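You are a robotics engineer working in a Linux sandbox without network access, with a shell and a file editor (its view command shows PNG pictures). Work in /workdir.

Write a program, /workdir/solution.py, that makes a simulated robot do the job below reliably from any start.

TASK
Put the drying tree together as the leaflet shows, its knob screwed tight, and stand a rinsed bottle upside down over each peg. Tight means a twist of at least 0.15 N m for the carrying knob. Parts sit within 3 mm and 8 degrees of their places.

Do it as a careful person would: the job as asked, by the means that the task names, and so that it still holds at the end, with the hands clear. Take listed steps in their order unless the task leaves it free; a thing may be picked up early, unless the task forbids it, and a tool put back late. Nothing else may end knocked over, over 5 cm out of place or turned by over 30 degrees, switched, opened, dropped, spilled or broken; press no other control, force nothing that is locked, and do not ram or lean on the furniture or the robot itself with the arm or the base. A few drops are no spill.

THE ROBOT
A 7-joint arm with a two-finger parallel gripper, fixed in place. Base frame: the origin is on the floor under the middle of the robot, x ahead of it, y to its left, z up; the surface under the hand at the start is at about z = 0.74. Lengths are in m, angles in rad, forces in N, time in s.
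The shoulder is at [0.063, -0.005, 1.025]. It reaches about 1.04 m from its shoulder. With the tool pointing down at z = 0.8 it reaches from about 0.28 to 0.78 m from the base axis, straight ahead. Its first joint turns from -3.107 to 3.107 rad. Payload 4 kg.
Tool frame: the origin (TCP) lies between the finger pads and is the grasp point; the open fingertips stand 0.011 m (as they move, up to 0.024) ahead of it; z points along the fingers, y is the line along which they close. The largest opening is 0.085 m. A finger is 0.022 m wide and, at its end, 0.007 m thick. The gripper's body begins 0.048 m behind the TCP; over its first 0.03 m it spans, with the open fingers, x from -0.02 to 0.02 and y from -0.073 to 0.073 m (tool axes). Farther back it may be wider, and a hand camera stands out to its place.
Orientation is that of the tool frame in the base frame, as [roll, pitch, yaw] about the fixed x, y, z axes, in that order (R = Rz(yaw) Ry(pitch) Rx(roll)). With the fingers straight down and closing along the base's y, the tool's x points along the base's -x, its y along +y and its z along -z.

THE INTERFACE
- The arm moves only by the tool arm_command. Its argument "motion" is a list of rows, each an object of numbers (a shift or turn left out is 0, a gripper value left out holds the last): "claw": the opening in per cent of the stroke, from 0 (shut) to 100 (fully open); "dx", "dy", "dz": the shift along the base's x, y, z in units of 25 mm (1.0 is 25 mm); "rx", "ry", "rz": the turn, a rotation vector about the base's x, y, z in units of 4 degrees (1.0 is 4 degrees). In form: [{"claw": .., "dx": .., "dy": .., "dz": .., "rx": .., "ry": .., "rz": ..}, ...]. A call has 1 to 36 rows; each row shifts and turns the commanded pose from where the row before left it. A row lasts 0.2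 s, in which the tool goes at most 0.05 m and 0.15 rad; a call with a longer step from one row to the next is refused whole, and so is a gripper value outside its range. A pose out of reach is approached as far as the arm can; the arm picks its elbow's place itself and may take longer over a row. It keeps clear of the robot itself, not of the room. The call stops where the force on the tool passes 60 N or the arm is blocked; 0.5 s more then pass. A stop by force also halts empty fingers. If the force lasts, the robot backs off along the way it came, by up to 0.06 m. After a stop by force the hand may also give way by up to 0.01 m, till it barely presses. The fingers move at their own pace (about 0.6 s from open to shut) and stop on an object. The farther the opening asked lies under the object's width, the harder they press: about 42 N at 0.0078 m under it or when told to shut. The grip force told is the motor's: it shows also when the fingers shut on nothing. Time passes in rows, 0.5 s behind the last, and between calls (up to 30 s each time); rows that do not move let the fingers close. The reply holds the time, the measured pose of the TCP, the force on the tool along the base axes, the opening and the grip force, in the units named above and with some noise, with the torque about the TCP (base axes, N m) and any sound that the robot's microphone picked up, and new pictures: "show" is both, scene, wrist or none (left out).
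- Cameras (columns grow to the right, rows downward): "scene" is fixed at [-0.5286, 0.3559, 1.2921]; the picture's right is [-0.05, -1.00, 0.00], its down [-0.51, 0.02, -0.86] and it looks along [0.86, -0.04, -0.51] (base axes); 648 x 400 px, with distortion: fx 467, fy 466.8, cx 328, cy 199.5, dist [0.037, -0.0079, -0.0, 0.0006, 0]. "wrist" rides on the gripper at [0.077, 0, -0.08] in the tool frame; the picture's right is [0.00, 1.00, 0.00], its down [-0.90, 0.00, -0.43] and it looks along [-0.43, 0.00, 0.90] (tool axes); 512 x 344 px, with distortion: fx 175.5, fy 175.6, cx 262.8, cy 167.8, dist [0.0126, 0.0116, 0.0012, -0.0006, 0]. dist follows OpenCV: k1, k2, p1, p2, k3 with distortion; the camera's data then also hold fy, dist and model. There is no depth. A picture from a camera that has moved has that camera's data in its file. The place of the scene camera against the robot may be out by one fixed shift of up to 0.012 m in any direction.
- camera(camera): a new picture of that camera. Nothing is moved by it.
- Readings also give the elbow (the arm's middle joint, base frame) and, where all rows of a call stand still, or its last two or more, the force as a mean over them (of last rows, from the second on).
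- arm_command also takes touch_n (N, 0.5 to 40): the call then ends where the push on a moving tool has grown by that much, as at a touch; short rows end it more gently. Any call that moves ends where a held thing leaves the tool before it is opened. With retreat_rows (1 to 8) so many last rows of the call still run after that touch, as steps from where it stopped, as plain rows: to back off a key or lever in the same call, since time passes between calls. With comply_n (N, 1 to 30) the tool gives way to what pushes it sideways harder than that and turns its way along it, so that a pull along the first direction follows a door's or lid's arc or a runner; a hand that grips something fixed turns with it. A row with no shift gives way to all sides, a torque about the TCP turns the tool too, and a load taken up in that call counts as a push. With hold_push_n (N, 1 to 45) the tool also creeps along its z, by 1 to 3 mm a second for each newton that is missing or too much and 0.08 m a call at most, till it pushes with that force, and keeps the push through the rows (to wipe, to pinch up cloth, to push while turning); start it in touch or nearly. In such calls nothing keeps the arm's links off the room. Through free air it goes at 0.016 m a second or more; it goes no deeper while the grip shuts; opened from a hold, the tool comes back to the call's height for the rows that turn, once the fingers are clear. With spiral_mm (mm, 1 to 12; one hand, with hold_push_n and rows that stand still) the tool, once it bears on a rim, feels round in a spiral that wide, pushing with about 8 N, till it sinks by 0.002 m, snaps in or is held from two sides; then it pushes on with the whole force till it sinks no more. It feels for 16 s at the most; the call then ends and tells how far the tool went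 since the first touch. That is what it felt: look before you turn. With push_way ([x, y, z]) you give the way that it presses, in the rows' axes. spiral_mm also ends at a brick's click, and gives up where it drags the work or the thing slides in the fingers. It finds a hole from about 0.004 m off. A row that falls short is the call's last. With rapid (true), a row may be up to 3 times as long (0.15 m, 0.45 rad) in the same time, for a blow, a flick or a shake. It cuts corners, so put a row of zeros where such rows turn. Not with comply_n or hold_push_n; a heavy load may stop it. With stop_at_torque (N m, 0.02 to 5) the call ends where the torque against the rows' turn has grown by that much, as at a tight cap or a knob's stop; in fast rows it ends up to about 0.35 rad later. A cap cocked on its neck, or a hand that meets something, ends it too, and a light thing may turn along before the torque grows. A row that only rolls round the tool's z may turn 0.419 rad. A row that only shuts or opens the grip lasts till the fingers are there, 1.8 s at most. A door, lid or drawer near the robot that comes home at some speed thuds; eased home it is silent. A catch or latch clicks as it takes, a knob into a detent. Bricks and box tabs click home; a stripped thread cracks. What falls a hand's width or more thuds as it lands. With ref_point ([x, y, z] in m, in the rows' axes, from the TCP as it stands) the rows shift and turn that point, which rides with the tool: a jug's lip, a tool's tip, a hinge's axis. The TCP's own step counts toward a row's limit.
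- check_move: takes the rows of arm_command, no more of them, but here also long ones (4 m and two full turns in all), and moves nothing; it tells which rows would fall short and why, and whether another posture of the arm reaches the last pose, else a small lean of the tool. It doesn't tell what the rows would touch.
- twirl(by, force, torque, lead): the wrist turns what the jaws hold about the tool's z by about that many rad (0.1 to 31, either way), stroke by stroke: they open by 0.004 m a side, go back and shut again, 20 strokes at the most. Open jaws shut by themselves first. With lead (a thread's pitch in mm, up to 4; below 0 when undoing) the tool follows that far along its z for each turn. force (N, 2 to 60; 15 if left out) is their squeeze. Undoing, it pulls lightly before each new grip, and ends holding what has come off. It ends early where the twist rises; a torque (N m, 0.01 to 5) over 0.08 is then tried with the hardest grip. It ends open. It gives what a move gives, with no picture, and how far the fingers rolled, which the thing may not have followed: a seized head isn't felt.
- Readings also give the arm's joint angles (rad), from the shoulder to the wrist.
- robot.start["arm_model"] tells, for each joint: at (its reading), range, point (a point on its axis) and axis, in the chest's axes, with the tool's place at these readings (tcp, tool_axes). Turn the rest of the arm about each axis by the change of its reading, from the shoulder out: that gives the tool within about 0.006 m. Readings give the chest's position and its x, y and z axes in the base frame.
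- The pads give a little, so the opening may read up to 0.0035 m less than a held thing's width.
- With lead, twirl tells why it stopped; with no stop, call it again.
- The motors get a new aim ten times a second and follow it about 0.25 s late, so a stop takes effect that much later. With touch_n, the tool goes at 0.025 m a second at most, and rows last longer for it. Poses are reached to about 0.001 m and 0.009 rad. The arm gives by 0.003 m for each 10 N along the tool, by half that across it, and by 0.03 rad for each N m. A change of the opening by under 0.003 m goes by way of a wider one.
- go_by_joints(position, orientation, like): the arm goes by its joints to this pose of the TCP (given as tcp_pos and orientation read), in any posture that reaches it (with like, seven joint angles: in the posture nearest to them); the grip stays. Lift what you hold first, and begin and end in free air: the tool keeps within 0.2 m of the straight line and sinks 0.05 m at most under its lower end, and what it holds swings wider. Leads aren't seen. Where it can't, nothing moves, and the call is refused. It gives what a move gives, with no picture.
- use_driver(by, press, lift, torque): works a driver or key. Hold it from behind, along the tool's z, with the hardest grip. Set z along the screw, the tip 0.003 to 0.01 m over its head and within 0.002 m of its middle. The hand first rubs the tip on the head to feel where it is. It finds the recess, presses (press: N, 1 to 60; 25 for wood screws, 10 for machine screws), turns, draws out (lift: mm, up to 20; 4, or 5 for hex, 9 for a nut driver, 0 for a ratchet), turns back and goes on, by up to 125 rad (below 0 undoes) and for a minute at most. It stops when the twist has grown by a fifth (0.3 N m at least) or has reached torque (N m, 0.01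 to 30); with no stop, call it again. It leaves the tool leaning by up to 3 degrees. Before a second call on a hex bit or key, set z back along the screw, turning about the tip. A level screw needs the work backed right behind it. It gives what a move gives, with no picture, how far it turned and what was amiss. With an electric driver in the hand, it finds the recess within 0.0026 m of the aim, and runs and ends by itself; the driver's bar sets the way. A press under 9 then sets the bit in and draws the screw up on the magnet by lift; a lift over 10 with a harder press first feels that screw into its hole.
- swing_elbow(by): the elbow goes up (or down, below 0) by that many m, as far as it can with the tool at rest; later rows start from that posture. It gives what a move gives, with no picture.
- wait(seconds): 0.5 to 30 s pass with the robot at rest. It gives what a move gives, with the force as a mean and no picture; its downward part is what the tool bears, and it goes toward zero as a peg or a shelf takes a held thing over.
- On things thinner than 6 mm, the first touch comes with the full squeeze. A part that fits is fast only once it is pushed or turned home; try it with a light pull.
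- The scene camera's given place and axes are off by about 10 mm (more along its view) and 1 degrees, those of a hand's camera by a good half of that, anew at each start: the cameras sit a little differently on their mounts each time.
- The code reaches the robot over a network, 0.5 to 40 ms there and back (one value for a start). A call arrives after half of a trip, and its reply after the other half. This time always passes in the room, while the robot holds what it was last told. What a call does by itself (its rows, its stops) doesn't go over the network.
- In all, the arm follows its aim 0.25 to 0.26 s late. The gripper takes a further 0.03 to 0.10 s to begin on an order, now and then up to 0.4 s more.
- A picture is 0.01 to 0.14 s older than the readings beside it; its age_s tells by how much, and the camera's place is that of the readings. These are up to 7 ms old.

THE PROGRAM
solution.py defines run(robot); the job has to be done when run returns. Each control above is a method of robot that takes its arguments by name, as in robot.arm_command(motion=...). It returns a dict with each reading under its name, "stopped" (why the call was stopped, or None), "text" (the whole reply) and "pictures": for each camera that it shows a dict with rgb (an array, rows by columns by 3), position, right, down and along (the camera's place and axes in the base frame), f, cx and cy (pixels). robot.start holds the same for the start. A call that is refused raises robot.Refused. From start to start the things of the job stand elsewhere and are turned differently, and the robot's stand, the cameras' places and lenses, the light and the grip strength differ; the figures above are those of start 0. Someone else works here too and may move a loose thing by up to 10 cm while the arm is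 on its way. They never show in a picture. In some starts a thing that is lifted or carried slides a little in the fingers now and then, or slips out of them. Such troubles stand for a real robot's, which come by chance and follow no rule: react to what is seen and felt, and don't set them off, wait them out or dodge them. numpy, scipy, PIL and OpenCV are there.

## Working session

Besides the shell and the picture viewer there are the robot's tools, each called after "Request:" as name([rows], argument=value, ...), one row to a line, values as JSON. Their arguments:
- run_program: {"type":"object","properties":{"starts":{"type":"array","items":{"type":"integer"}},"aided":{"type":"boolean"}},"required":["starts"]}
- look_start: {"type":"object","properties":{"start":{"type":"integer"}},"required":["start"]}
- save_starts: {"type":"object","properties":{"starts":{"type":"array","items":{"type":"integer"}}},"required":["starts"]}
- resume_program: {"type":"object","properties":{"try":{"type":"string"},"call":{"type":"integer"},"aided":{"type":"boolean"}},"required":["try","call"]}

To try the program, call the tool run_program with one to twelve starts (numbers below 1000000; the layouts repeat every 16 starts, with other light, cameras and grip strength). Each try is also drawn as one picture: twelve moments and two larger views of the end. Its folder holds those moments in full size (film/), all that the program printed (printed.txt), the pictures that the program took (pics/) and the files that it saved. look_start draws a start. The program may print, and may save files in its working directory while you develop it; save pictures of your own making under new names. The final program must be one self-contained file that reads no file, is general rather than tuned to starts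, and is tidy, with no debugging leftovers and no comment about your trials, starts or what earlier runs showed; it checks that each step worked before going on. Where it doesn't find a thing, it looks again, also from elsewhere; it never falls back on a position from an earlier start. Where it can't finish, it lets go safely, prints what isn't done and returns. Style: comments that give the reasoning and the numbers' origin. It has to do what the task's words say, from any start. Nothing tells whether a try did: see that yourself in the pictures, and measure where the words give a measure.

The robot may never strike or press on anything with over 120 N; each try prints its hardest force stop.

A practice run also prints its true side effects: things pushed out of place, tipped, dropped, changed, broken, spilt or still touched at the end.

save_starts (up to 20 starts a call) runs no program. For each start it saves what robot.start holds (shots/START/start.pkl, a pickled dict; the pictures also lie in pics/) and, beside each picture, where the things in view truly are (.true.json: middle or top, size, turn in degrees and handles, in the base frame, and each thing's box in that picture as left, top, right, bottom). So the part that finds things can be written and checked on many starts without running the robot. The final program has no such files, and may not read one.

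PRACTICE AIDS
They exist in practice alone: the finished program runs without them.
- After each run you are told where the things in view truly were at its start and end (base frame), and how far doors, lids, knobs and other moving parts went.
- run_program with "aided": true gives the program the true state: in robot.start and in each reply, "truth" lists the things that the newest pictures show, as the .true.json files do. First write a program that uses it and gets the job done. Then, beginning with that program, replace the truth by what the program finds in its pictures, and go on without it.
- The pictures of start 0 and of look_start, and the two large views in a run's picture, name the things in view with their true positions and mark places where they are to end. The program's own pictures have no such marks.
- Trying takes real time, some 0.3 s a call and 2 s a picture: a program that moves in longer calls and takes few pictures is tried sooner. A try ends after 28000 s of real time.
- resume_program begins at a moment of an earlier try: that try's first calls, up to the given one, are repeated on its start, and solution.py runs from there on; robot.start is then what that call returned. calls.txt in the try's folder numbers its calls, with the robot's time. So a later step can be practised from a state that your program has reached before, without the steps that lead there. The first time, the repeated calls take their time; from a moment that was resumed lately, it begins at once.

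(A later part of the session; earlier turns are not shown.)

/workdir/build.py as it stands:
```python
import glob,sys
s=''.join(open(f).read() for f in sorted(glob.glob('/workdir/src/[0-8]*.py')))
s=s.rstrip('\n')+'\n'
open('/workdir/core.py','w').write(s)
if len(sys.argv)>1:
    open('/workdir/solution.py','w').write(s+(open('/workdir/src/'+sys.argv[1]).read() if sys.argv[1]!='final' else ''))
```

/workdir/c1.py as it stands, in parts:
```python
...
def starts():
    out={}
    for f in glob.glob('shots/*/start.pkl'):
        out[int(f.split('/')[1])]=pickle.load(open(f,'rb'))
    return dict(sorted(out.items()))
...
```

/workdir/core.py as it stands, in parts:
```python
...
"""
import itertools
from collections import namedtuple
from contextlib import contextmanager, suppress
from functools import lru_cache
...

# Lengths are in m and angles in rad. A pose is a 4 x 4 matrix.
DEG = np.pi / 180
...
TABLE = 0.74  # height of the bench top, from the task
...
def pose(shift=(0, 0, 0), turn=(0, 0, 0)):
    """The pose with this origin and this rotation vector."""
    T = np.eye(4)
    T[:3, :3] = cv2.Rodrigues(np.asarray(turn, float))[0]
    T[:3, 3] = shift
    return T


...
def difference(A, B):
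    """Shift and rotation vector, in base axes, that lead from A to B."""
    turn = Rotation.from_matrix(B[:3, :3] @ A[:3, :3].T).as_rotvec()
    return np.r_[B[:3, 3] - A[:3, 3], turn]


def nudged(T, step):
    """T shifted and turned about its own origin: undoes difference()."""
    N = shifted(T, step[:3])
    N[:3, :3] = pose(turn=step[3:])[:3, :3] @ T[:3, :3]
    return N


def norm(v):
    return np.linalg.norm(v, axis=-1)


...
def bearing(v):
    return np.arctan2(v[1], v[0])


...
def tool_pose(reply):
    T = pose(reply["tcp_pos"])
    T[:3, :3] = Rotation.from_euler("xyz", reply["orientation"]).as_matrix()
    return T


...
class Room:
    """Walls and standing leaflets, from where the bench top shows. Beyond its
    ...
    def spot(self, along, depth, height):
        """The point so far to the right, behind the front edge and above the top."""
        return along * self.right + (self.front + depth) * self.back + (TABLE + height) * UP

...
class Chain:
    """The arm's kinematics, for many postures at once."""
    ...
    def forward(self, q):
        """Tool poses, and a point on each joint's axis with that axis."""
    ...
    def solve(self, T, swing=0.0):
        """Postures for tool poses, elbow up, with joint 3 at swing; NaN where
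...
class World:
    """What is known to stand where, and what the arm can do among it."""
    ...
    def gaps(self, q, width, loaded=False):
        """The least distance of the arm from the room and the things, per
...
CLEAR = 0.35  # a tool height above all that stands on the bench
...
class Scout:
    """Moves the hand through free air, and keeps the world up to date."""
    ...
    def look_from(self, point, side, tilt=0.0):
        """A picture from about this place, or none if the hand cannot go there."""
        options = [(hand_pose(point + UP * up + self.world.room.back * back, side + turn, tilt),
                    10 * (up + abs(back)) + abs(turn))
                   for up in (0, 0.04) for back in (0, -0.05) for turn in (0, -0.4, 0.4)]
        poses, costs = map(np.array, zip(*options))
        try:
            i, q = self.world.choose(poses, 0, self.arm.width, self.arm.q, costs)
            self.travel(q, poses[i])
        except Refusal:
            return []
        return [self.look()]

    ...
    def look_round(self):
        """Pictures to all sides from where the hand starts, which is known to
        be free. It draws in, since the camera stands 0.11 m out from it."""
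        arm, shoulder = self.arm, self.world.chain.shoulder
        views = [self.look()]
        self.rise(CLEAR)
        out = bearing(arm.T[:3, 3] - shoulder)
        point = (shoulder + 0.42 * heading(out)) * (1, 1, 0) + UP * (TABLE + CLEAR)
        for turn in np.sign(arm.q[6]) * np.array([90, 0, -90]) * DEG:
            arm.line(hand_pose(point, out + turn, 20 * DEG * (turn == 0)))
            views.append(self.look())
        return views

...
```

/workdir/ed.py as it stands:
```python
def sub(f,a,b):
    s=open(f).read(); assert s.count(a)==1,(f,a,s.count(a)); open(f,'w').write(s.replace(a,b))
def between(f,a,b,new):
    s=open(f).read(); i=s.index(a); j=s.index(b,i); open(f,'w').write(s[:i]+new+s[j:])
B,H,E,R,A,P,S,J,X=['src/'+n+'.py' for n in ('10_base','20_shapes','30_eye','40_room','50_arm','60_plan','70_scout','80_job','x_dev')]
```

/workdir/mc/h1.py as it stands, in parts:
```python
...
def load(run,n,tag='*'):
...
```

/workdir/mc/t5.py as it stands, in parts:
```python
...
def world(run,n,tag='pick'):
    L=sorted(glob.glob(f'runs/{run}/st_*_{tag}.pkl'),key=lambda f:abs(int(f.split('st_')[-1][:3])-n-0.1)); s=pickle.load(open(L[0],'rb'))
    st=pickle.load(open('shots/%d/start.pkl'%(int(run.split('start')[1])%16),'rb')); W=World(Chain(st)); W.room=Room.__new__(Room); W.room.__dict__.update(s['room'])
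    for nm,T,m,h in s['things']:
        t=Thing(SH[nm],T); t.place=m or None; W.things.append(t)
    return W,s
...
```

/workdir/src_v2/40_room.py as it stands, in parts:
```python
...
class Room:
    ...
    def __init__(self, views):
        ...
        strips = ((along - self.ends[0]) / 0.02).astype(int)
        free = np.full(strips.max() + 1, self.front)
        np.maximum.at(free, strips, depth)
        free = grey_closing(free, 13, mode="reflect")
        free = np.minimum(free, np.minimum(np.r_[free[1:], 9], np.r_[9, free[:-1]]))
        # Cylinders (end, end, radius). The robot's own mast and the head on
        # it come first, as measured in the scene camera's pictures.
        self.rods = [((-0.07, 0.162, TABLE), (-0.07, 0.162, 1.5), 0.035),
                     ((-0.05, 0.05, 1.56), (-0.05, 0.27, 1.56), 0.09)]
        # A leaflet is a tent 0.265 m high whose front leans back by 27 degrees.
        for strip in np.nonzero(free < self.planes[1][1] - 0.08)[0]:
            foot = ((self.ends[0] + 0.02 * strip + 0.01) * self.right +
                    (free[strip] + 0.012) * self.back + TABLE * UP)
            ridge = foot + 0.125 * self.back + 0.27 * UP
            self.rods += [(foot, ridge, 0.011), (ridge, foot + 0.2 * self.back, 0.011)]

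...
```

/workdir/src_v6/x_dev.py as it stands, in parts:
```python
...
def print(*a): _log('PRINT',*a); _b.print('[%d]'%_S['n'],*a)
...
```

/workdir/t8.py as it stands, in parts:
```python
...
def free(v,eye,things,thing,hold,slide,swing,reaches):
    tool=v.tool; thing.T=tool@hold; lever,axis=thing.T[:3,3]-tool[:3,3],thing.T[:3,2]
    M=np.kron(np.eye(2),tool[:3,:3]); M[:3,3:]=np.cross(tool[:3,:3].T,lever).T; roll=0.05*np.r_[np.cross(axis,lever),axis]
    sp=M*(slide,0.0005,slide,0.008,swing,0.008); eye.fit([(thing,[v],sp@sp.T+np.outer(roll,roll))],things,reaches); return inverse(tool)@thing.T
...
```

```bash
cd /workdir && cp -r src src_v7 && ls runs | tail -30 && for s in 500109 500055 500024 500102; do d=$(ls -d runs/029*$s* 2>/dev/null || ls -d runs/*/*$s* | tail -1); echo == $d; head -32 $d/log.txt | cut -c1-220; done
```

```text
019_start4035
019_start5044
019_start6053
019_start7062
019_start8071
019_start9080
028_start4035
028_start500008
028_start500050
028_start500062
028_start500083
028_start500093
028_start500098
028_start500140
028_start500148
028_start500151
028_start500159
028_start8071
029_start500008
029_start500022
029_start500024
029_start500036
029_start500055
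029_start500060
029_start500063
029_start500080
029_start500102
029_start500105
029_start500109
029_start500111
== runs/029_start500109
  1 1s arm_c claw100   d [ 0.  -0.1  0. ] z326.5 F [-0.16, -0.15, 0.34] w85.2 
  2 2s arm_c  pic  d [0. 0. 0.] z326.5 F [-0.13, 0.31, 0.03] w85.2 
  3 3s arm_c    d [-1.5 -0.9 23.9] res [-1.5 -0.9  0.4 -0.  -0.1  0. ] z350.4 F [-0.3, 0.1, -0.8] w85.2 
  4 6s arm_c    d [26.9  1.5  0.1] res [ 0.9  0.3  0.5 -0.   0.3  0.1] z350.5 F [-0.5, -0.2, 0.3] w85.2 
  5 7s arm_c  pic  d [-0.4  0.4  0.1] z350.6 F [0.2, -0.28, -0.02] w85.2 
  6 11s arm_c    d [ 0.2 -0.5 -1.3] res [ 0.7  0.2 -0.7  0.   0.  -0.4] z349.3 F [1.1, 0.8, -0.1] w85.2 
  7 12s arm_c  pic  d [0.2 0.2 0.1] z349.4 F [0.15, -0.03, -0.18] w85.2 
  8 16s arm_c    d [-1.6  0.2  0.8] res [-0.7  0.6  0.2 -0.1  0.3  0.2] z350.2 F [0.1, 0.8, -0.1] w85.2 
  9 16s arm_c  pic  d [ 0.1 -0.1 -0.1] z350.1 F [0.04, -0.1, -0.3] w85.2 
  10 19s go_by    d [-27.9 -17.4  16.4] q [1.96, -0.3, 1.74, 1.58, 0.22, 1.38, -1.24] z366.5 F [0.0, 0.9, -0.4] w85.2 
  11 21s go_by    d [-33.2  -5.9   6.3] q [1.36, -0.26, 1.18, 1.74, 0.2, 1.27, -0.72] z372.8 F [-0.6, 0.1, 0.2] w85.2 
  12 24s go_by    d [-31.7   0.2 -22.4] q [0.73, -0.2, 0.6, 1.9, 0.16, 1.15, -0.17] z350.4 F [1.0, 0.3, -0.5] w85.2 
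  13 24s arm_c  pic  d [-0.3  0.  -0.5] z349.9 F [-0.26, -0.35, 0.07] w85.2 
DISH drip d [2. 3. 0.] lean 0.0/0 yaw 0.0
SURVEY missing ['large peg star', 'small peg star', 'bottle', 'carrying knob', 'spacer sleeve'] [0. 0. 0. 0. 0. 0.]
PRINT Trouble: the drip dish was not found
  14 55s arm_c claw100   d [0. 0. 0.] z349.9 F [0.0, -0.01, -0.09] w85.2 
  15 56s arm_c  pic  d [0. 0. 0.] z349.9 F [-0.01, -0.21, 0.15] w85.2 
  16 57s arm_c    d [0. 0. 0.] res [ 0.   0.  -0.1  0.   0.   0. ] z349.9 F [-0.1, 0.3, 0.4] w85.2 
  17 60s arm_c    d [93.9 -0.8  0.4] res [-0.2  0.2  0.3  0.2  0.3 -0.1] z350.3 F [0.0, -0.5, 0.5] w85.2 
  18 61s arm_c  pic  d [-0.1 -0.1 -0.1] z350.2 F [0.27, 0.14, 0.42] w85.2 
  19 65s arm_c    d [-0.5 -1.2 -0.2] res [-0.8 -1.1  0.   0.2 -0.3  0.2] z350.0 F [0.6, 0.5, -0.2] w85.2 
  20 66s arm_c  pic  d [0.1 0.1 0.4] z350.4 F [-0.22, -0.09, 0.24] w85.2 
  21 70s arm_c    d [ 1.   1.3 -0.1] res [ 0.3  0.3  0.3 -0.1  0.2 -0.3] z350.3 F [0.4, 0.3, 0.6] w85.2 
  22 71s arm_c  pic  d [0.2 0.1 0.4] z350.7 F [-0.09, 0.03, -0.08] w85.2 
  23 82s go_by    d [   5.9 -148.7   -5.1] q [-0.22, 0.28, 0.24, 1.42, -0.17, 1.38, 1.27] z345.6 F [-1.3, -0.2, 0.4] w85.2 
  24 85s go_by    d [ -49.3 -150.4    4.7] q [-0.78, 0.27, 0.01, 1.43, -0.2, 1.26, 0.83] z350.3 F [-0.1, 0.1, 0.8] w85.2 
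  25 85s arm_c  pic  d [0.2 0.3 0.1] z350.4 F [-0.11, 0.04, 0.09] w85.2 
  26 90s go_by    d [ -41.6  269.4 -150.3] q [-0.13, 0.21, -0.04, 2.0, 0.01, 0.93, 1.85] z200.1 F [-0.4, 0.1, -0.1] w85.2 
  27 90s arm_c  pic  d [ 0.2 -0.2  0. ] z200.1 F [0.07, -0.12, -0.26] w85.2 
  28 94s go_by    d [ 0.3  0.4 -0.2] q [-0.08, 0.21, 0.01, 2.0, -0.01, 0.94, 0.69] z199.9 F [-0.1, -0.5, 0.4] w85.2 
  29 95s arm_c  pic  d [0. 0. 0.] z199.9 F [-0.16, 0.37, -0.13] w85.2 
== runs/029_start500055
  1 1s arm_c claw100   d [0. 0. 0.] z292.9 F [0.0, -0.02, 0.26] w85.1 
  2 2s arm_c  pic  d [0. 0. 0.] z292.9 F [0.23, -0.18, 0.03] w85.1 
  3 3s arm_c    d [-0.3 -0.4 57.6] res [-0.3 -0.4  0.5  0.1 -0.   0.1] z350.5 F [0.1, -0.1, 0.9] w85.1 
  4 7s arm_c    d [29.4  0.3  0.2] res [0.9 0.9 0.7 0.  0.2 0.1] z350.7 F [0.8, -0.3, -0.1] w85.1 
  5 8s arm_c  pic  d [-0.3 -0.1 -0.2] z350.5 F [0.17, 0.14, -0.13] w85.1 
  6 12s arm_c    d [-0.2 -0.3 -1.3] res [ 0.4  0.5 -0.8 -0.1 -0.3 -0.2] z349.2 F [0.0, 0.6, -0.2] w85.1 
  7 13s arm_c  pic  d [0.  0.4 0.1] z349.3 F [0.18, 0.01, -0.07] w85.1 
  8 17s arm_c    d [ 0.2 -1.4  0.7] res [ 0.6 -0.5  0.   0.1  0.1 -0.4] z350.0 F [0.1, -0.4, -0.2] w85.1 
  9 17s arm_c  pic  d [ 0.1 -0.2 -0.3] z349.7 F [0.06, 0.09, -0.06] w85.1 
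  10 50s go_by    d [  15.4 -117.5  105.9] q [1.79, -0.36, 1.82, 1.25, 0.18, 1.5, -1.67] z455.6 F [0.3, -0.5, 0.4] w85.1 
  11 52s go_by    d [ -65.8 -116.2  142.9] q [1.08, -0.36, 1.38, 1.08, 0.05, 1.51, -1.52] z598.5 F [-0.1, -0.1, -0.2] w85.1 
  12 54s go_by    d [-340.7 -168.   -18.9] q [0.56, 0.07, 1.9, 1.14, 0.32, 1.6, -1.28] z579.6 F [-0.4, -0.4, 0.5] w85.1 
  13 57s go_by    d [334.2 138.9 -54. ] q [0.66, 0.22, 1.25, 1.21, 0.26, 1.47, -1.07] z525.6 F [-0.2, -0.7, 0.2] w85.1 
  14 59s go_by    d [ 149.6  309.8 -160.8] q [0.71, 0.41, 0.64, 1.29, 0.13, 1.32, -0.81] z364.8 F [0.5, 0.3, 0.2] w85.1 
  15 62s go_by    d [-128.1  314.3 -165.1] q [0.74, 0.6, -0.0, 1.37, 0.0, 1.17, -0.55] z199.7 F [0.4, 0.1, -1.0] w85.1 
  16 62s arm_c  pic  d [ 0.4 -0.2  0.4] z200.1 F [0.14, -0.37, -0.29] w85.1 
  17 67s go_by    d [-0.1 -0.3 -0.2] q [0.72, 0.6, -0.03, 1.37, 0.02, 1.17, 0.62] z199.9 F [0.0, 0.2, 0.9] w85.1 
  18 67s arm_c  pic  d [0. 0. 0.] z199.9 F [0.27, -0.05, -0.14] w85.1 
  19 72s go_by    d [-0.3 -0.1  0. ] q [0.7, 0.6, -0.06, 1.37, 0.04, 1.17, 1.78] z199.9 F [0.4, 0.3, -0.2] w85.1 
  20 72s arm_c  pic  d [-0.1  0.1  0. ] z199.9 F [0.38, 0.2, -0.09] w85.1 
  21 77s go_by    d [ 170.2 -113.    80.3] q [0.34, 0.57, -0.01, 1.19, -0.11, 1.14, 0.46] z280.2 F [-0.2, 0.7, -0.3] w85.1 
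  22 78s arm_c  pic  d [ 0.   0.  -0.2] z280.0 F [-0.08, 0.1, 0.0] w85.1 
  23 81s go_by    d [-262.1  261.7    0.5] q [1.07, 0.5, -0.0, 1.31, 0.09, 1.08, -0.32] z280.5 F [0.0, -1.2, -0.9] w85.1 
  24 81s arm_c  pic  d [ 0.5 -0.2  0.1] z280.6 F [0.06, 0.06, 0.09] w85.1 
DISH drip d [-0.5  0.1  0. ] lean 0.0/0 yaw 0.8
  25 85s go_by    d [-140.1  127.7   -1.1] q [1.4, 0.7, 0.01, 0.96, 0.15, 1.27, -0.64] z279.5 F [-0.2, 1.4, 0.8] w85.1 
  26 86s arm_c  pic  d [ 0.3 -0.1  0.4] z279.9 F [-0.02, -0.2, -0.26] w85.1 
  27 90s go_by    d [ 325.  -181.6   -3.4] q [0.74, 0.74, -0.02, 0.89, 0.01, 1.3, 0.03] z276.5 F [-0.7, 0.5, -0.7] w85.1 
  28 92s go_by    d [ 177.8 -333.8    3. ] q [0.09, 0.77, -0.01, 0.83, -0.16, 1.34, 0.7] z279.5 F [0.2, 0.2, 0.7] w85.1 
  29 93s arm_c  pic  d [0.  0.4 0.4] z279.9 F [0.08, 0.44, -0.2] w85.1 
SEARCH missing []
SURVEY missing [] [  0.2   2.6 -12.6  -2.1   7.6   5.8]
== runs/029_start500024
  1 1s arm_c claw100   d [0. 0. 0.] z269.3 F [0.13, -0.02, -0.31] w84.9 
  2 2s arm_c  pic  d [0. 0. 0.] z269.3 F [0.14, -0.06, 0.09] w84.9 
  3 4s arm_c    d [ 0.  -0.2 79.3] res [ 0.  -0.2 -1.4  0.1 -0.  -0. ] z348.6 F [-0.8, 0.0, -0.6] w84.9 
  4 5s arm_c    d [  7.9 -27.5   2.6] res [-0.6 -0.   1.2  0.2 -0.   0.1] z351.2 F [0.9, -0.3, -0.9] w84.9 
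  5 6s arm_c  pic  d [0. 0. 0.] z351.2 F [0.15, 0.0, 0.01] w84.9 
  6 11s arm_c    d [-0.8  0.  -2.7] res [-1.4 -0.  -1.5 -0.3  0.2 -0.2] z348.5 F [0.4, -0.7, -0.4] w84.9 
  7 12s arm_c  pic  d [0.2 0.  0.1] z348.6 F [-0.28, -0.18, -0.25] w84.9 
  8 13s arm_c    d [1.  0.  0.6] res [-0.2 -0.  -0.8 16.3 -8.4 72.6] z349.2 F [-0.9, -0.6, 0.6] w84.9 stopped in row 5: the arm was blocked (arm near the robot's body); the commanded pose is now the measured one stops so
  9 14s arm_c  pic  d [ 0.1 -0.1  0. ] z349.2 F [0.1, -0.18, 0.01] w84.9  stops so far:1
  10 16s go_by    d [180.1  80.9  41.8] q [1.08, 0.26, -0.51, 1.35, 0.18, 1.31, -0.56] z391.0 F [0.2, 0.2, 0.1] w84.9  stops so far:1
  11 18s go_by    d [182.3  -1.4  34.4] q [1.18, 0.4, -0.01, 1.0, 0.16, 1.54, -0.67] z425.4 F [0.4, -0.6, -0.7] w84.9  stops so far:1
  12 20s go_by    d [-119.8  106.1  -76.5] q [1.44, 0.55, -0.01, 1.0, 0.17, 1.39, -0.67] z348.9 F [0.0, 1.3, -0.1] w84.9  stops so far:1
  13 20s arm_c  pic  d [ 0.1 -0.1  1.1] z350.0 F [0.14, -0.1, 0.25] w84.9  stops so far:1
  14 24s go_by    d [ 272.5 -275.8    0.5] q [0.64, 0.27, 0.01, 1.42, -0.05, 1.19, 0.17] z350.5 F [0.5, -0.8, 0.0] w84.9  stops so far:1
  15 25s arm_c  pic  d [-0.2  0.5 -0.3] z350.2 F [-0.28, -0.16, -0.07] w84.9  stops so far:1
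  16 30s go_by    d [-130.7   78.5 -150.2] q [0.92, 0.48, -0.07, 1.58, 0.04, 1.08, 1.54] z200.0 F [0.1, 0.1, 0.0] w84.9  stops so far:1
  17 31s arm_c  pic  d [ 0.1  0.  -0.1] z199.9 F [-0.06, 0.09, -0.44] w84.9  stops so far:1
  18 36s go_by    d [-0.3  0.   0.2] q [0.96, 0.48, -0.01, 1.58, 0.0, 1.08, 0.4] z200.1 F [0.1, 0.1, -0.2] w84.9  stops so far:1
  19 36s arm_c  pic  d [0. 0. 0.] z200.1 F [0.01, -0.17, 0.31] w84.9  stops so far:1
  20 40s go_by    d [0.  0.3 0.2] q [0.97, 0.48, 0.0, 1.58, 0.0, 1.08, -0.78] z200.3 F [0.0, -0.1, 0.4] w84.9  stops so far:1
  21 41s arm_c  pic  d [ 0.1  0.  -0.1] z200.2 F [0.14, 0.17, -0.08] w84.9  stops so far:1
  22 45s go_by    d [-0.1 -0.1 -0.1] q [0.98, 0.48, 0.02, 1.59, -0.01, 1.08, -1.95] z200.1 F [0.0, -0.1, 0.3] w84.9  stops so far:1
  23 46s arm_c  pic  d [0. 0. 0.] z200.1 F [-0.13, 0.1, 0.01] w84.9  stops so far:1
  24 53s go_by    d [ 168.9 -114.1   79.8] q [0.51, 0.34, -0.02, 1.57, -0.07, 0.98, 0.28] z279.9 F [0.4, 0.6, -1.0] w84.9  stops so far:1
  25 54s arm_c  pic  d [ 0.   0.  -0.1] z279.8 F [-0.04, 0.02, -0.23] w84.9  stops so far:1
  26 58s go_by    d [-259.7  263.5    1. ] q [1.31, 0.48, -0.03, 1.35, 0.17, 1.1, -0.62] z280.8 F [-0.1, -0.4, 0.2] w84.9  stops so far:1
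  27 58s arm_c  pic  d [-0.5 -0.6 -1. ] z279.8 F [0.18, 0.24, 0.06] w84.9  stops so far:1
DISH drip d [ 0.8 -0.6  0. ] lean 0.0/0 yaw -2.4
  28 62s go_by    d [-129.6  120.7   -0.1] q [1.58, 0.76, -0.02, 0.85, 0.21, 1.36, -0.83] z279.7 F [0.4, 0.2, 0.0] w84.9  stops so far:1
  29 63s arm_c  pic  d [ 0.1 -0.1 -0.1] z279.6 F [-0.12, -0.23, 0.0] w84.9  stops so far:1
  30 67s go_by    d [ 348.4 -181.6   -2.4] q [0.88, 0.63, -0.02, 1.08, 0.03, 1.23, -0.1] z277.2 F [-0.2, 0.0, 0.7] w84.9  stops so far:1
  31 70s go_by    d [ 162.7 -326.3    3.2] q [0.16, 0.51, -0.04, 1.3, -0.14, 1.13, 0.64] z280.4 F [-0.1, 0.1, -0.3] w84.9  stops so far:1
== runs/029_start500102
  1 1s arm_c claw100   d [0. 0. 0.] z313.5 F [0.24, 0.01, -0.07] w85.1 
  2 2s arm_c  pic  d [0.1 0.  0. ] z313.5 F [0.1, 0.03, 0.06] w85.1 
  3 3s arm_c    d [ 0.3 -0.2 14.2] res [  0.3  -0.2 -22.3   0.    0.    0. ] z327.7 F [-0.2, 0.7, 0.2] w85.1  out of reach, approached as far as the arm can:row 2 (row 2: the arm would meet the robot's body; short by 0.0
  4 4s arm_c    d [ 0.   0.  -0.2] res [  7.  -37.6 -22.5  -0.   -0.  -10.5] z327.5 F [1.0, -0.1, -0.1] w85.1  out of reach, approached as far as the arm can:row 1 (row 1: the arm would meet the robot's body; short by 0.
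  5 4s arm_c  pic  d [0.  0.  0.1] z327.6 F [-0.13, -0.1, -0.29] w85.1 
  6 8s arm_c    d [-7.2 37.3 21.5] res [-0.2 -0.3 -0.9  0.  -0.1 -0.2] z349.1 F [0.2, 0.5, -0.1] w85.1 
  7 9s arm_c  pic  d [ 0.3  0.1 -0.4] z348.7 F [-0.01, -0.01, 0.39] w85.1 
  8 15s arm_c    d [-1.2  0.4  1.7] res [-1.1  0.2  0.4  0.1 -0.1  0.1] z350.4 F [-0.5, 0.6, 0.0] w85.1 
  9 15s arm_c  pic  d [0.1 0.2 0.1] z350.5 F [0.04, -0.1, 0.01] w85.1 
  10 21s go_by    d [345.6  72.6  -0.3] q [1.08, 0.41, -0.02, 1.23, 0.08, 1.25, -0.28] z350.2 F [-0.5, 0.2, -0.2] w85.1 
  11 22s arm_c  pic  d [-0.3  0.  -0.1] z350.1 F [-0.05, 0.02, 0.18] w85.1 
  12 25s go_by    d [ 216.6 -204.3   -0.7] q [0.47, 0.43, 0.0, 1.2, -0.1, 1.27, 0.38] z349.4 F [1.0, 1.1, 0.0] w85.1 
  13 26s arm_c  pic  d [-0.3  0.4  0.2] z349.6 F [-0.02, -0.02, 0.29] w85.1 
  14 31s go_by    d [-204.2  182.  -150.2] q [1.02, 0.64, 0.01, 1.3, -0.0, 1.2, 1.57] z199.4 F [0.7, 0.1, 0.3] w85.1 
  15 31s arm_c  pic  d [-0.2  0.   0.7] z200.1 F [-0.01, 0.21, -0.23] w85.1 
  16 36s go_by    d [-0.1  0.2  0. ] q [1.02, 0.64, -0.01, 1.29, 0.0, 1.21, 0.4] z200.1 F [0.6, -0.6, 0.3] w85.1 
  17 36s arm_c  pic  d [0.1 0.  0. ] z200.1 F [-0.12, -0.58, 0.12] w85.1 
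  18 41s go_by    d [0.5 0.1 0.2] q [1.01, 0.64, -0.0, 1.3, -0.0, 1.2, -0.77] z200.3 F [0.2, 0.4, 1.1] w85.1 
  19 41s arm_c  pic  d [-0.1  0.  -0.2] z200.1 F [0.02, 0.07, -0.14] w85.1 
  20 46s go_by    d [-0.4 -0.4 -0.1] q [1.03, 0.64, 0.01, 1.3, -0.01, 1.2, -1.95] z200.0 F [1.0, 0.8, -1.3] w85.1 
  21 46s arm_c  pic  d [-0.1  0.   0.2] z200.2 F [0.08, -0.13, -0.19] w85.1 
  22 53s go_by    d [ 174.3 -105.2   80.3] q [0.62, 0.5, -0.02, 1.31, -0.05, 1.08, 0.21] z280.5 F [1.0, 0.1, -0.6] w85.1 
  23 54s arm_c  pic  d [ 0.   0.1 -0.2] z280.3 F [0.11, -0.03, -0.35] w85.1 
  24 57s go_by    d [-273.1  250.2    0.2] q [1.34, 0.65, 0.01, 1.04, 0.13, 1.22, -0.54] z280.5 F [-0.2, 0.6, 0.0] w85.1 
  25 58s arm_c  pic  d [ 0.2 -0.3 -0.1] z280.4 F [-0.1, 0.19, 0.01] w85.1 
DISH drip d [ 0.8 -0.7  0. ] lean 0.0/0 yaw -0.5
  26 62s go_by    d [-156.    98.2   -0.7] q [1.61, 0.94, 0.04, 0.49, 0.15, 1.53, -0.76] z279.7 F [0.2, -0.2, -0.7] w85.1 
  27 63s arm_c  pic  d [0.4 0.  0.5] z280.2 F [-0.06, -0.16, -0.33] w85.1 
  28 67s go_by    d [ 356.6 -171.6    2. ] q [0.95, 0.74, -0.0, 0.87, 0.02, 1.33, -0.1] z282.2 F [0.7, 0.3, 0.2] w85.1 
  29 70s go_by    d [ 170.5 -318.7   -2. ] q [0.28, 0.55, -0.04, 1.22, -0.12, 1.14, 0.55] z280.2 F [0.0, -0.2, -1.1] w85.1 
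  30 71s arm_c  pic  d [-0.1  0.4  0.3] z280.5 F [-0.03, 0.07, 0.2] w85.1 
SEARCH missing []
```

```bash
cd /workdir && cat c5.py; cat c6.py; cat dv.py; python3 - <<'E'
import numpy as np
np.set_printoptions(precision=2,suppress=True,linewidth=200)
P=np.load('startposes.npy'); print(P.shape); print(P[:3])
E
```

```text
from c1 import *
S=starts(); rooms=pickle.load(open('rooms.pkl','rb')); out=[]
for n,s in S.items():
    room=Room.__new__(Room); room.__dict__=dict(rooms[n%16]); room.rods=room.rods[3:]; room.planes=room.planes[:3]
    w=World(Chain(s)); w.room=room; ch=w.chain; T=tool_pose(s); q=np.array(s['joint angles'])
    g0=w.gaps(q[None],0.085,True)[0]
    T=shifted(T,UP*max(0,TABLE+CLEAR-T[2,3])); o=bearing(T[:3,3]-ch.shoulder)
    point=(ch.shoulder+0.42*heading(o))*(1,1,0)+UP*(TABLE+CLEAR); g=[];q7=[]
    for turn in np.sign(q[6])*np.array([90,0,-90])*DEG:
        G=hand_pose(point,o+turn,20*DEG*(turn==0)); d=difference(T,G)
        Q=ch.solve(np.array([nudged(T,d*k) for k in np.linspace(0,1,12)]),np.clip(q[2],-1.3,1.3))
        g.append(np.nanmin(w.gaps(np.nan_to_num(Q),0.085,True)) if not np.isnan(Q).any() else np.nan); T=G; q7.append(norm(d[3:])/DEG)
    out.append((n,g0,*g,*q7,q[2],q[6]))
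R=np.array(out); np.set_printoptions(precision=3)
print(np.nanpercentile(R[:,1:],[0,1,5,50,100],axis=0)); print(np.isnan(R).sum(0))
print(R[np.argsort(np.nanmin(R[:,2:5],1))[:6]]); print(R[np.argsort(-abs(R[:,8]))[:10]][:,[0,8,9]].tolist())
import glob,re,numpy as np,sys
rows=[]
for f in sorted(sum([glob.glob('runs/%s_*/log.txt'%p) for p in sys.argv[1:]],[])):
    L=open(f).read().split('\n'); cur=None; seen=set()
    for k,l in enumerate(L):
        m=re.match(r'  HELD (large|spacer|small) +\[(.*?)\] lean (\S+) yaw (\S+)',l)
        if m and m[1] not in seen:
            # first measurement over the post, and the dish error from the following TREE line
            t=re.match(r'  TREE drip d \[(.*?)\] lean \S+ yaw (\S+)',L[k+1])
            if t:
                seen.add(m[1]); 
                n=0
                for l2 in L[k:]:
                    if l2.startswith(('TAKE','TIGHT','PUT')): break
                    n+=l2.startswith('  HELD')
                rows.append((f[5:-8],m[1],float(m[4]),float(t[2]),n))
for kind in ('large','spacer','small'):
    R=[r for r in rows if r[1]==kind]; a=np.array([r[2:] for r in R]); e=a[:,0]-a[:,1]
    print(kind,len(R),'held sd %.1f dish sd %.1f diff sd %.1f'%(a[:,0].std(),a[:,1].std(),e.std()),'worst',[(R[i][0],round(e[i],1),R[i][4]) for i in np.argsort(-abs(e))[:5]],'most',[(R[i][0],round(e[i],1),R[i][4]) for i in np.argsort(-a[:,2])[:4]])
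from core import *
from mont import mont
import pickle,time
def wrapped(angle, period=2 * np.pi):
    return (angle + period / 2) % period - period / 2
np.set_printoptions(precision=2,suppress=True,linewidth=170)
NAMES={'drip dish':DISH,'large peg star':LARGE_STAR,'small peg star':SMALL_STAR,'spacer sleeve':SLEEVE,'carrying knob':KNOB,'rinsed bottle':BOTTLE}
def truth_things(tr):
    out=[]
    for t in tr:
        sh=NAMES.get(t['name'])
        if not sh: continue
        c=np.array(t['centre'])
        if sh is BOTTLE and t['tilt']>45:
            T=pose((c[0],c[1],.7635),UP*(t['yaw']+90)*DEG)@pose(turn=(0,np.pi/2,0))@pose((0,0,-.055))
        else: T=pose((c[0],c[1],t['foot_top_z'][0]),UP*t['yaw']*DEG)
        out.append(Thing(sh,T))
    return out
def draw(view,things,k=2,hand=True):
    im=cv2.resize(np.clip(view.rgb,0,255).astype(np.uint8),None,fx=k,fy=k,interpolation=cv2.INTER_CUBIC).copy()
    if hand:
        cs,_=cv2.findContours(cv2.resize(view.open.astype(np.uint8),None,fx=k,fy=k),cv2.RETR_LIST,cv2.CHAIN_APPROX_SIMPLE); cv2.drawContours(im,cs,-1,(255,255,0),1)
    for t in things:
        l=view.outline(t,view.cover(t,things))
        if not len(l.points): continue
        e=view.edges(l,3)
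        for q,m in zip(view.project(l.points)[0],e):
            cv2.circle(im,tuple(((q+.5)*k*8-4).astype(int)),6,(255,0,255) if abs(m)<1.3 else (255,0,0),-1,cv2.LINE_AA,3)
    return im
(176, 19)
[[  0.     0.41   0.27   1.09  33.33   0.49   0.17   0.39   0.03 179.97   0.55   0.31  -0.16   1.34   0.05   1.49   2.44   0.14   0.  ]
 [  1.     0.28   0.36   1.04  52.33   0.46   0.1    0.7    0.03 179.97   1.01   0.29  -0.01   1.52   0.     1.33   2.12   0.16   0.  ]
 [  2.     0.46  -0.01   1.07  -0.93   0.46   0.2    0.43   0.03 179.88   2.2   -0.77   1.38   1.57   0.76   1.7    2.37   0.21   0.  ]]
```

```bash
cd /workdir && cat > c7.py <<'E'
from c1 import *
import json,sys
from multiprocessing import Pool
S=starts(); rooms=pickle.load(open('rooms.pkl','rb'))
class FA:
    def __init__(s,st,ch): s.ch=ch; s.q=np.array(st['joint angles']); s.T=tool_pose(st); s.width=0.085; s.path=0; s.legs=0
    def line(s,T,**k):
        d=difference(s.T,T); T0=s.T
        for f in np.linspace(0,1,20)[1:]:
            G=nudged(T0,d*f)
            for _ in range(2):
                tool,p,a=s.ch.forward(s.q[None]); J=np.concatenate([np.cross(a,tool[:,None,:3,3]-p),a],2)[0].T
                s.q=s.q+J.T@np.linalg.solve(J@J.T+1e-4*np.eye(6),difference(tool[0],G))
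        s.T=T; return True
    def by_joints(s,T,q): s.path+=norm(T[:3,3]-s.T[:3,3]); s.legs+=1; s.T,s.q=T,q
def one(n):
    st=S[n]; room=Room.__new__(Room); room.__dict__=dict(rooms[n%16])
    sc=Scout.__new__(Scout); sc.world=World(Chain(st)); sc.arm=FA(st,sc.world.chain); sc.world.room=room; sc.things=sc.world.things; sc.look=lambda:1
    room.rods=list(RODS)+list(room.rods[3:])
    t=time.time(); sc.look_round(); q0=sc.arm.q.copy(); ok=[]; gap=[]
    for fe in (0.55,0.25):
        ok.append(len(sc.look_from(room.spot(room.ends[1]-fe,DEPTH,CLEAR),bearing(room.back),15*DEG))); gap.append(sc.world.gaps(sc.arm.q[None],0.085)[0])
    return n,*ok,*np.array(gap)*1e3,sc.arm.path,sc.arm.legs,time.time()-t,q0[1],q0[2]
RODS=[((-0.07, 0.162, TABLE), (-0.07, 0.162, 1.3), 0.035),((-0.07, 0.162, 1.33), (-0.07, 0.162, 1.5), 0.062),((-0.05, 0.03, 1.56), (-0.05, 0.27, 1.56), 0.115)]
DEPTH=float(sys.argv[1]) if len(sys.argv)>1 else 0.19
if __name__=='__main__':
    with Pool(8) as p: R=np.array(p.map(one,list(S)))
    np.set_printoptions(precision=2,suppress=True,linewidth=200)
    print('fail',(R[:,1:3]==0).sum(0)); print(np.percentile(R[:,3:8],[0,1,5,50,95,100],axis=0))
    print(R[(R[:,1:3]==0).any(1)]); print('long'); print(R[np.argsort(-R[:,5])[:6]]); print('tight'); print(R[np.argsort(R[:,3:5].min(1))[:6]])
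E
nproc; python3 build.py; OMP_NUM_THREADS=1 timeout 550 python3 c7.py
```

```text
2
fail [5 2]
[[  7.31  45.91   0.     0.     0.18]
 [  7.36  45.92   0.26   1.5    0.31]
 [  7.48  46.05   0.37   2.     0.8 ]
 [ 33.2  130.22   0.52   2.     1.85]
 [106.03 138.96   0.73   3.     4.81]
 [124.23 139.21   1.55   9.   125.57]]
[[500033.        0.        1.      124.03    138.87      1.55      6.      125.57     -0.33      2.35]
 [500055.        0.        0.      124.23    124.23      0.        0.      122.53     -0.33      2.34]
 [500073.        0.        0.      121.92    121.92      0.        0.       98.2      -0.32      2.38]
 [500087.        0.        1.      119.76    137.51      1.02      4.      120.53     -0.32      2.38]
 [500129.        0.        1.      121.99    138.82      1.55      6.       89.1      -0.32      2.37]]
long
[[500033.        0.        1.      124.03    138.87      1.55      6.      125.57     -0.33      2.35]
 [500129.        0.        1.      121.99    138.82      1.55      6.       89.1      -0.32      2.37]
 [500101.        1.        1.        9.15    105.69      1.4       8.       44.8      -0.33      2.32]
 [500109.        1.        1.        7.4     104.88      1.4       8.       46.72     -0.33      2.32]
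 [     2.        1.        1.       20.8      45.93      1.39      9.       46.72     -0.33      2.31]
 [500087.        0.        1.      119.76    137.51      1.02      4.      120.53     -0.32      2.38]]
tight
[[500141.        1.        1.        7.31    104.96      0.52      2.        3.7       0.25      0.05]
 [    13.        1.        1.        7.33    104.87      0.47      2.        3.07      0.26     -0.19]
 [500061.        1.        1.        7.37    104.95      0.68      3.        4.13      0.28     -0.35]
 [500157.        1.        1.        7.38    104.94      0.39      2.        2.95      0.29     -0.51]
 [500109.        1.        1.        7.4     104.88      1.4       8.       46.72     -0.33      2.32]
 [500013.        1.        1.        7.41    105.06      0.39      2.        3.8       0.31      0.81]]
```

```bash
cd /workdir && python3 - <<'E'
from ed import *
sub(R,"((-0.05, 0.03, 1.56), (-0.05, 0.27, 1.56), 0.115)]","((-0.05, 0.05, 1.56), (-0.05, 0.27, 1.56), 0.115)]")
sub('c7.py',"((-0.05, 0.03, 1.56)","((-0.05, 0.05, 1.56)")
sub(S,"""                   for up in (0, 0.04) for back in (0, -0.05) for turn in (0, -0.4, 0.4)]""","""                   for up in (0, 0.04) for back in (0, -0.05, 0.05) for turn in (0, -0.4, 0.4)]""")
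sub(S,"""        be free. It draws in, since the camera stands 0.11 m out from it.\"\"\"
""","""        be free. It draws in, since the camera stands 0.11 m out from it, and
        keeps off the robot's mast on the left.\"\"\"
""")
sub(S,"out = bearing(arm.T[:3, 3] - shoulder)\n","out = min(bearing(arm.T[:3, 3] - shoulder), 65 * DEG)\n")
sub('c5.py',"o=bearing(T[:3,3]-ch.shoulder)","o=min(bearing(T[:3,3]-ch.shoulder),65*DEG)")
E
python3 build.py; OMP_NUM_THREADS=1 timeout 550 python3 c7.py; python3 c5.py; grep -h REFUSED runs/02[89]*/log.txt runs/01[5-8]*/log.txt | cut -c1-260 | head -20
```

```text
fail [0 0]
[[ 18.75  59.59   0.35   2.     0.18]
 [ 18.8   59.6    0.35   2.     0.32]
 [ 23.42  59.74   0.37   2.     0.83]
 [ 45.12 130.25   0.47   2.     1.57]
 [105.91 138.96   0.75   3.     4.83]
 [106.24 139.21   1.17   6.    22.29]]
[]
long
[[500055.        1.        1.      105.88    137.25      1.17      6.       21.45     -0.33      2.34]
 [500087.        1.        1.      106.16    137.51      1.15      6.       22.29     -0.32      2.38]
 [500101.        1.        1.       47.3     120.3       0.85      5.       15.96     -0.33      2.32]
 [500109.        1.        1.       45.09    119.51      0.85      5.       13.2      -0.33      2.32]
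 [     2.        1.        1.       23.43     59.6       0.84      5.       15.34     -0.33      2.31]
 [500073.        1.        1.       33.51    134.24      0.81      5.       17.39     -0.32      2.38]]
tight
[[500069.        1.        1.       18.75    120.37      0.58      2.        4.69      0.25      0.2 ]
 [     5.        1.        1.       18.76    120.28      0.64      3.        4.85      0.26      0.31]
 [500149.        1.        1.       18.82    120.42      0.4       2.        1.75      0.26      0.17]
 [500085.        1.        1.       18.83    120.33      0.47      2.        4.11      0.27     -0.31]
 [500082.        1.        1.       23.25     59.59      0.53      2.        4.72      0.26      0.29]
 [500098.        1.        1.       23.3      59.62      0.43      2.        3.99      0.26     -0.07]]
[[ 0.056  0.056  0.075  0.051 16.277 91.728 91.728 -1.705 -2.864]
 [ 0.085  0.103  0.11   0.084 23.827 91.728 91.728 -1.407 -2.71 ]
 [ 0.13   0.134  0.151  0.137 24.966 91.728 91.728 -1.123 -2.354]
 [ 0.246  0.262  0.257  0.26  44.462 91.728 91.728 -0.037  2.147]
 [ 0.275  0.274  0.274  0.274 93.38  91.728 91.728  1.583  2.705]]
[0 0 0 0 0 0 0 0 0 0]
[[500022.         0.094      0.085      0.075      0.051     81.166     91.728     91.728     -1.119      2.58 ]
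 [500080.         0.056      0.056      0.09       0.069     87.193     91.728     91.728     -0.922      2.688]
 [500006.         0.13       0.126      0.116      0.09      74.389     91.728     91.728     -1.299      2.409]
 [500010.         0.109      0.109      0.136      0.112     79.04      91.728     91.728     -0.965      2.532]
 [500088.         0.161      0.15       0.14       0.115     79.119     91.728     91.728     -1.054      2.609]
 [500061.         0.133      0.128      0.117      0.135     38.144     91.728     91.728      0.016     -2.211]]
[[500105.0, -1.705, 2.272], [500036.0, 1.583, -2.503], [500063.0, 1.538, -2.285], [500087.0, 1.534, 2.33], [500129.0, 1.499, 2.41], [500124.0, -1.443, 2.449], [500055.0, 1.44, 2.361], [500013.0, 1.414, -2.32], [500101.0, 1.414, 2.293], [500109.0, 1.412, 2.327]]
  267 REFUSED go_by_joints go_by_joints was refused: it found no way there; nothing moved [1.14, 1.1, -0.05, 0.82, -0.19, 1.78, 2.74] -> [0.38, 0.65, 0.0, 1.13, -0.76, 1.94, -0.97]
  4 REFUSED go_by_joints go_by_joints was refused: it found no way there; nothing moved [1.56, 0.32, -0.39, 1.36, 0.12, 1.48, 1.2] -> [1.83, 0.29, 0.0, 1.37, 0.0, 1.48, 1.59]
  5 REFUSED go_by_joints go_by_joints was refused: it found no way there; nothing moved [1.56, 0.32, -0.39, 1.36, 0.12, 1.48, 1.2] -> [2.25, 0.31, 0.6, 1.39, -0.17, 1.5, 1.76]
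  8 REFUSED go_by_joints go_by_joints was refused: it found no way there; nothing moved [1.41, 0.35, -0.61, 1.36, 0.2, 1.5, 1.4] -> [1.82, 0.05, 0.0, 1.73, -0.01, 1.02, 0.02]
  9 REFUSED go_by_joints go_by_joints was refused: it found no way there; nothing moved [1.41, 0.35, -0.61, 1.36, 0.2, 1.5, 1.4] -> [2.39, 0.04, 0.6, 1.75, -0.04, 1.02, 0.06]
  10 REFUSED go_by_joints go_by_joints was refused: it found no way there; nothing moved [1.41, 0.35, -0.61, 1.36, 0.2, 1.5, 1.4] -> [1.26, 0.07, -0.6, 1.71, 0.05, 1.02, -0.03]
  11 REFUSED go_by_joints go_by_joints was refused: it found no way there; nothing moved [1.41, 0.35, -0.61, 1.36, 0.2, 1.5, 1.4] -> [1.83, 0.29, 0.0, 1.37, 0.0, 1.48, -1.56]
  12 REFUSED go_by_joints go_by_joints was refused: it found no way there; nothing moved [1.41, 0.35, -0.61, 1.36, 0.2, 1.5, 1.4] -> [2.25, 0.31, 0.6, 1.39, -0.17, 1.5, -1.39]
  4 REFUSED go_by_joints go_by_joints was refused: it found no way there; nothing moved [1.61, 0.29, -0.1, 1.38, 0.03, 1.48, 1.44] -> [1.68, 0.29, 0.0, 1.38, -0.0, 1.48, 1.59]
  5 REFUSED go_by_joints go_by_joints was refused: it found no way there; nothing moved [1.61, 0.29, -0.1, 1.38, 0.03, 1.48, 1.44] -> [2.1, 0.31, 0.6, 1.39, -0.17, 1.49, 1.76]
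  10 REFUSED go_by_joints go_by_joints was refused: it found no way there; nothing moved [1.49, 0.05, -0.19, 1.73, 0.01, 1.02, 0.0] -> [1.68, 0.29, 0.0, 1.38, -0.0, 1.48, -1.55]
  11 REFUSED go_by_joints go_by_joints was refused: it found no way there; nothing moved [1.49, 0.05, -0.19, 1.73, 0.01, 1.02, 0.0] -> [2.1, 0.31, 0.6, 1.39, -0.17, 1.49, -1.39]
  247 REFUSED go_by_joints go_by_joints was refused: it found no way there; nothing moved [0.89, 0.34, -0.3, 0.95, 0.51, 1.95, -1.62] -> [1.71, 0.69, 0.0, 1.51, 0.69, 1.8, 0.62]
  281 REFUSED go_by_joints go_by_joints was refused: it found no way there; nothing moved [1.14, 1.1, -0.06, 0.81, -0.18, 1.8, 2.73] -> [0.47, 0.71, 0.0, 1.01, -0.76, 1.94, -0.99]
  264 REFUSED go_by_joints go_by_joints was refused: it found no way there; nothing moved [1.24, 1.06, -0.09, 0.9, -0.22, 1.72, 2.64] -> [0.47, 0.71, 0.0, 1.02, -0.81, 1.94, -1.06]
  208 REFUSED go_by_joints go_by_joints was refused: it found no way there; nothing moved [1.23, 0.71, -0.08, 0.83, -0.17, 1.94, 2.63] -> [1.7, 0.79, 0.0, 1.56, 0.67, 1.69, 0.53]
  6 REFUSED go_by_joints go_by_joints was refused: it found no way there; nothing moved [1.59, 0.3, 0.05, 1.35, -0.01, 1.49, 1.6] -> [1.56, 0.06, 0.0, 1.71, -0.01, 1.02, 0.02]
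  293 REFUSED go_by_joints go_by_joints was refused: it found no way there; nothing moved [1.24, 1.05, -0.08, 0.92, -0.23, 1.71, 2.65] -> [0.48, 0.75, 0.0, 0.94, -0.8, 1.94, -1.05]
  393 REFUSED go_by_joints go_by_joints was refused: it found no way there; nothing moved [1.13, 1.1, -0.08, 0.8, -0.18, 1.8, 2.72] -> [0.47, 0.66, 0.0, 1.12, -0.72, 1.94, -0.87]
  185 REFUSED go_by_joints go_by_joints was refused: it found no way there; nothing moved [1.48, 1.09, -0.0, 0.23, 0.01, 1.82, -0.92] -> [1.73, 1.44, 0.6, 0.67, 0.83, 1.77, -2.0]
```

```bash
cd /workdir && python3 - <<'E'
from ed import *
sub(B,"import itertools\n","import itertools\nimport warnings\n")
sub(B,"""# Lengths are in m and angles in rad.""","""# With the hand level, roll and yaw merge; the angles still give the right pose.
warnings.filterwarnings("ignore", "Gimbal lock")

# Lengths are in m and angles in rad.""")
E
python3 build.py x_dev.py && python3 -c "import solution"
```

```text
(no output)
```

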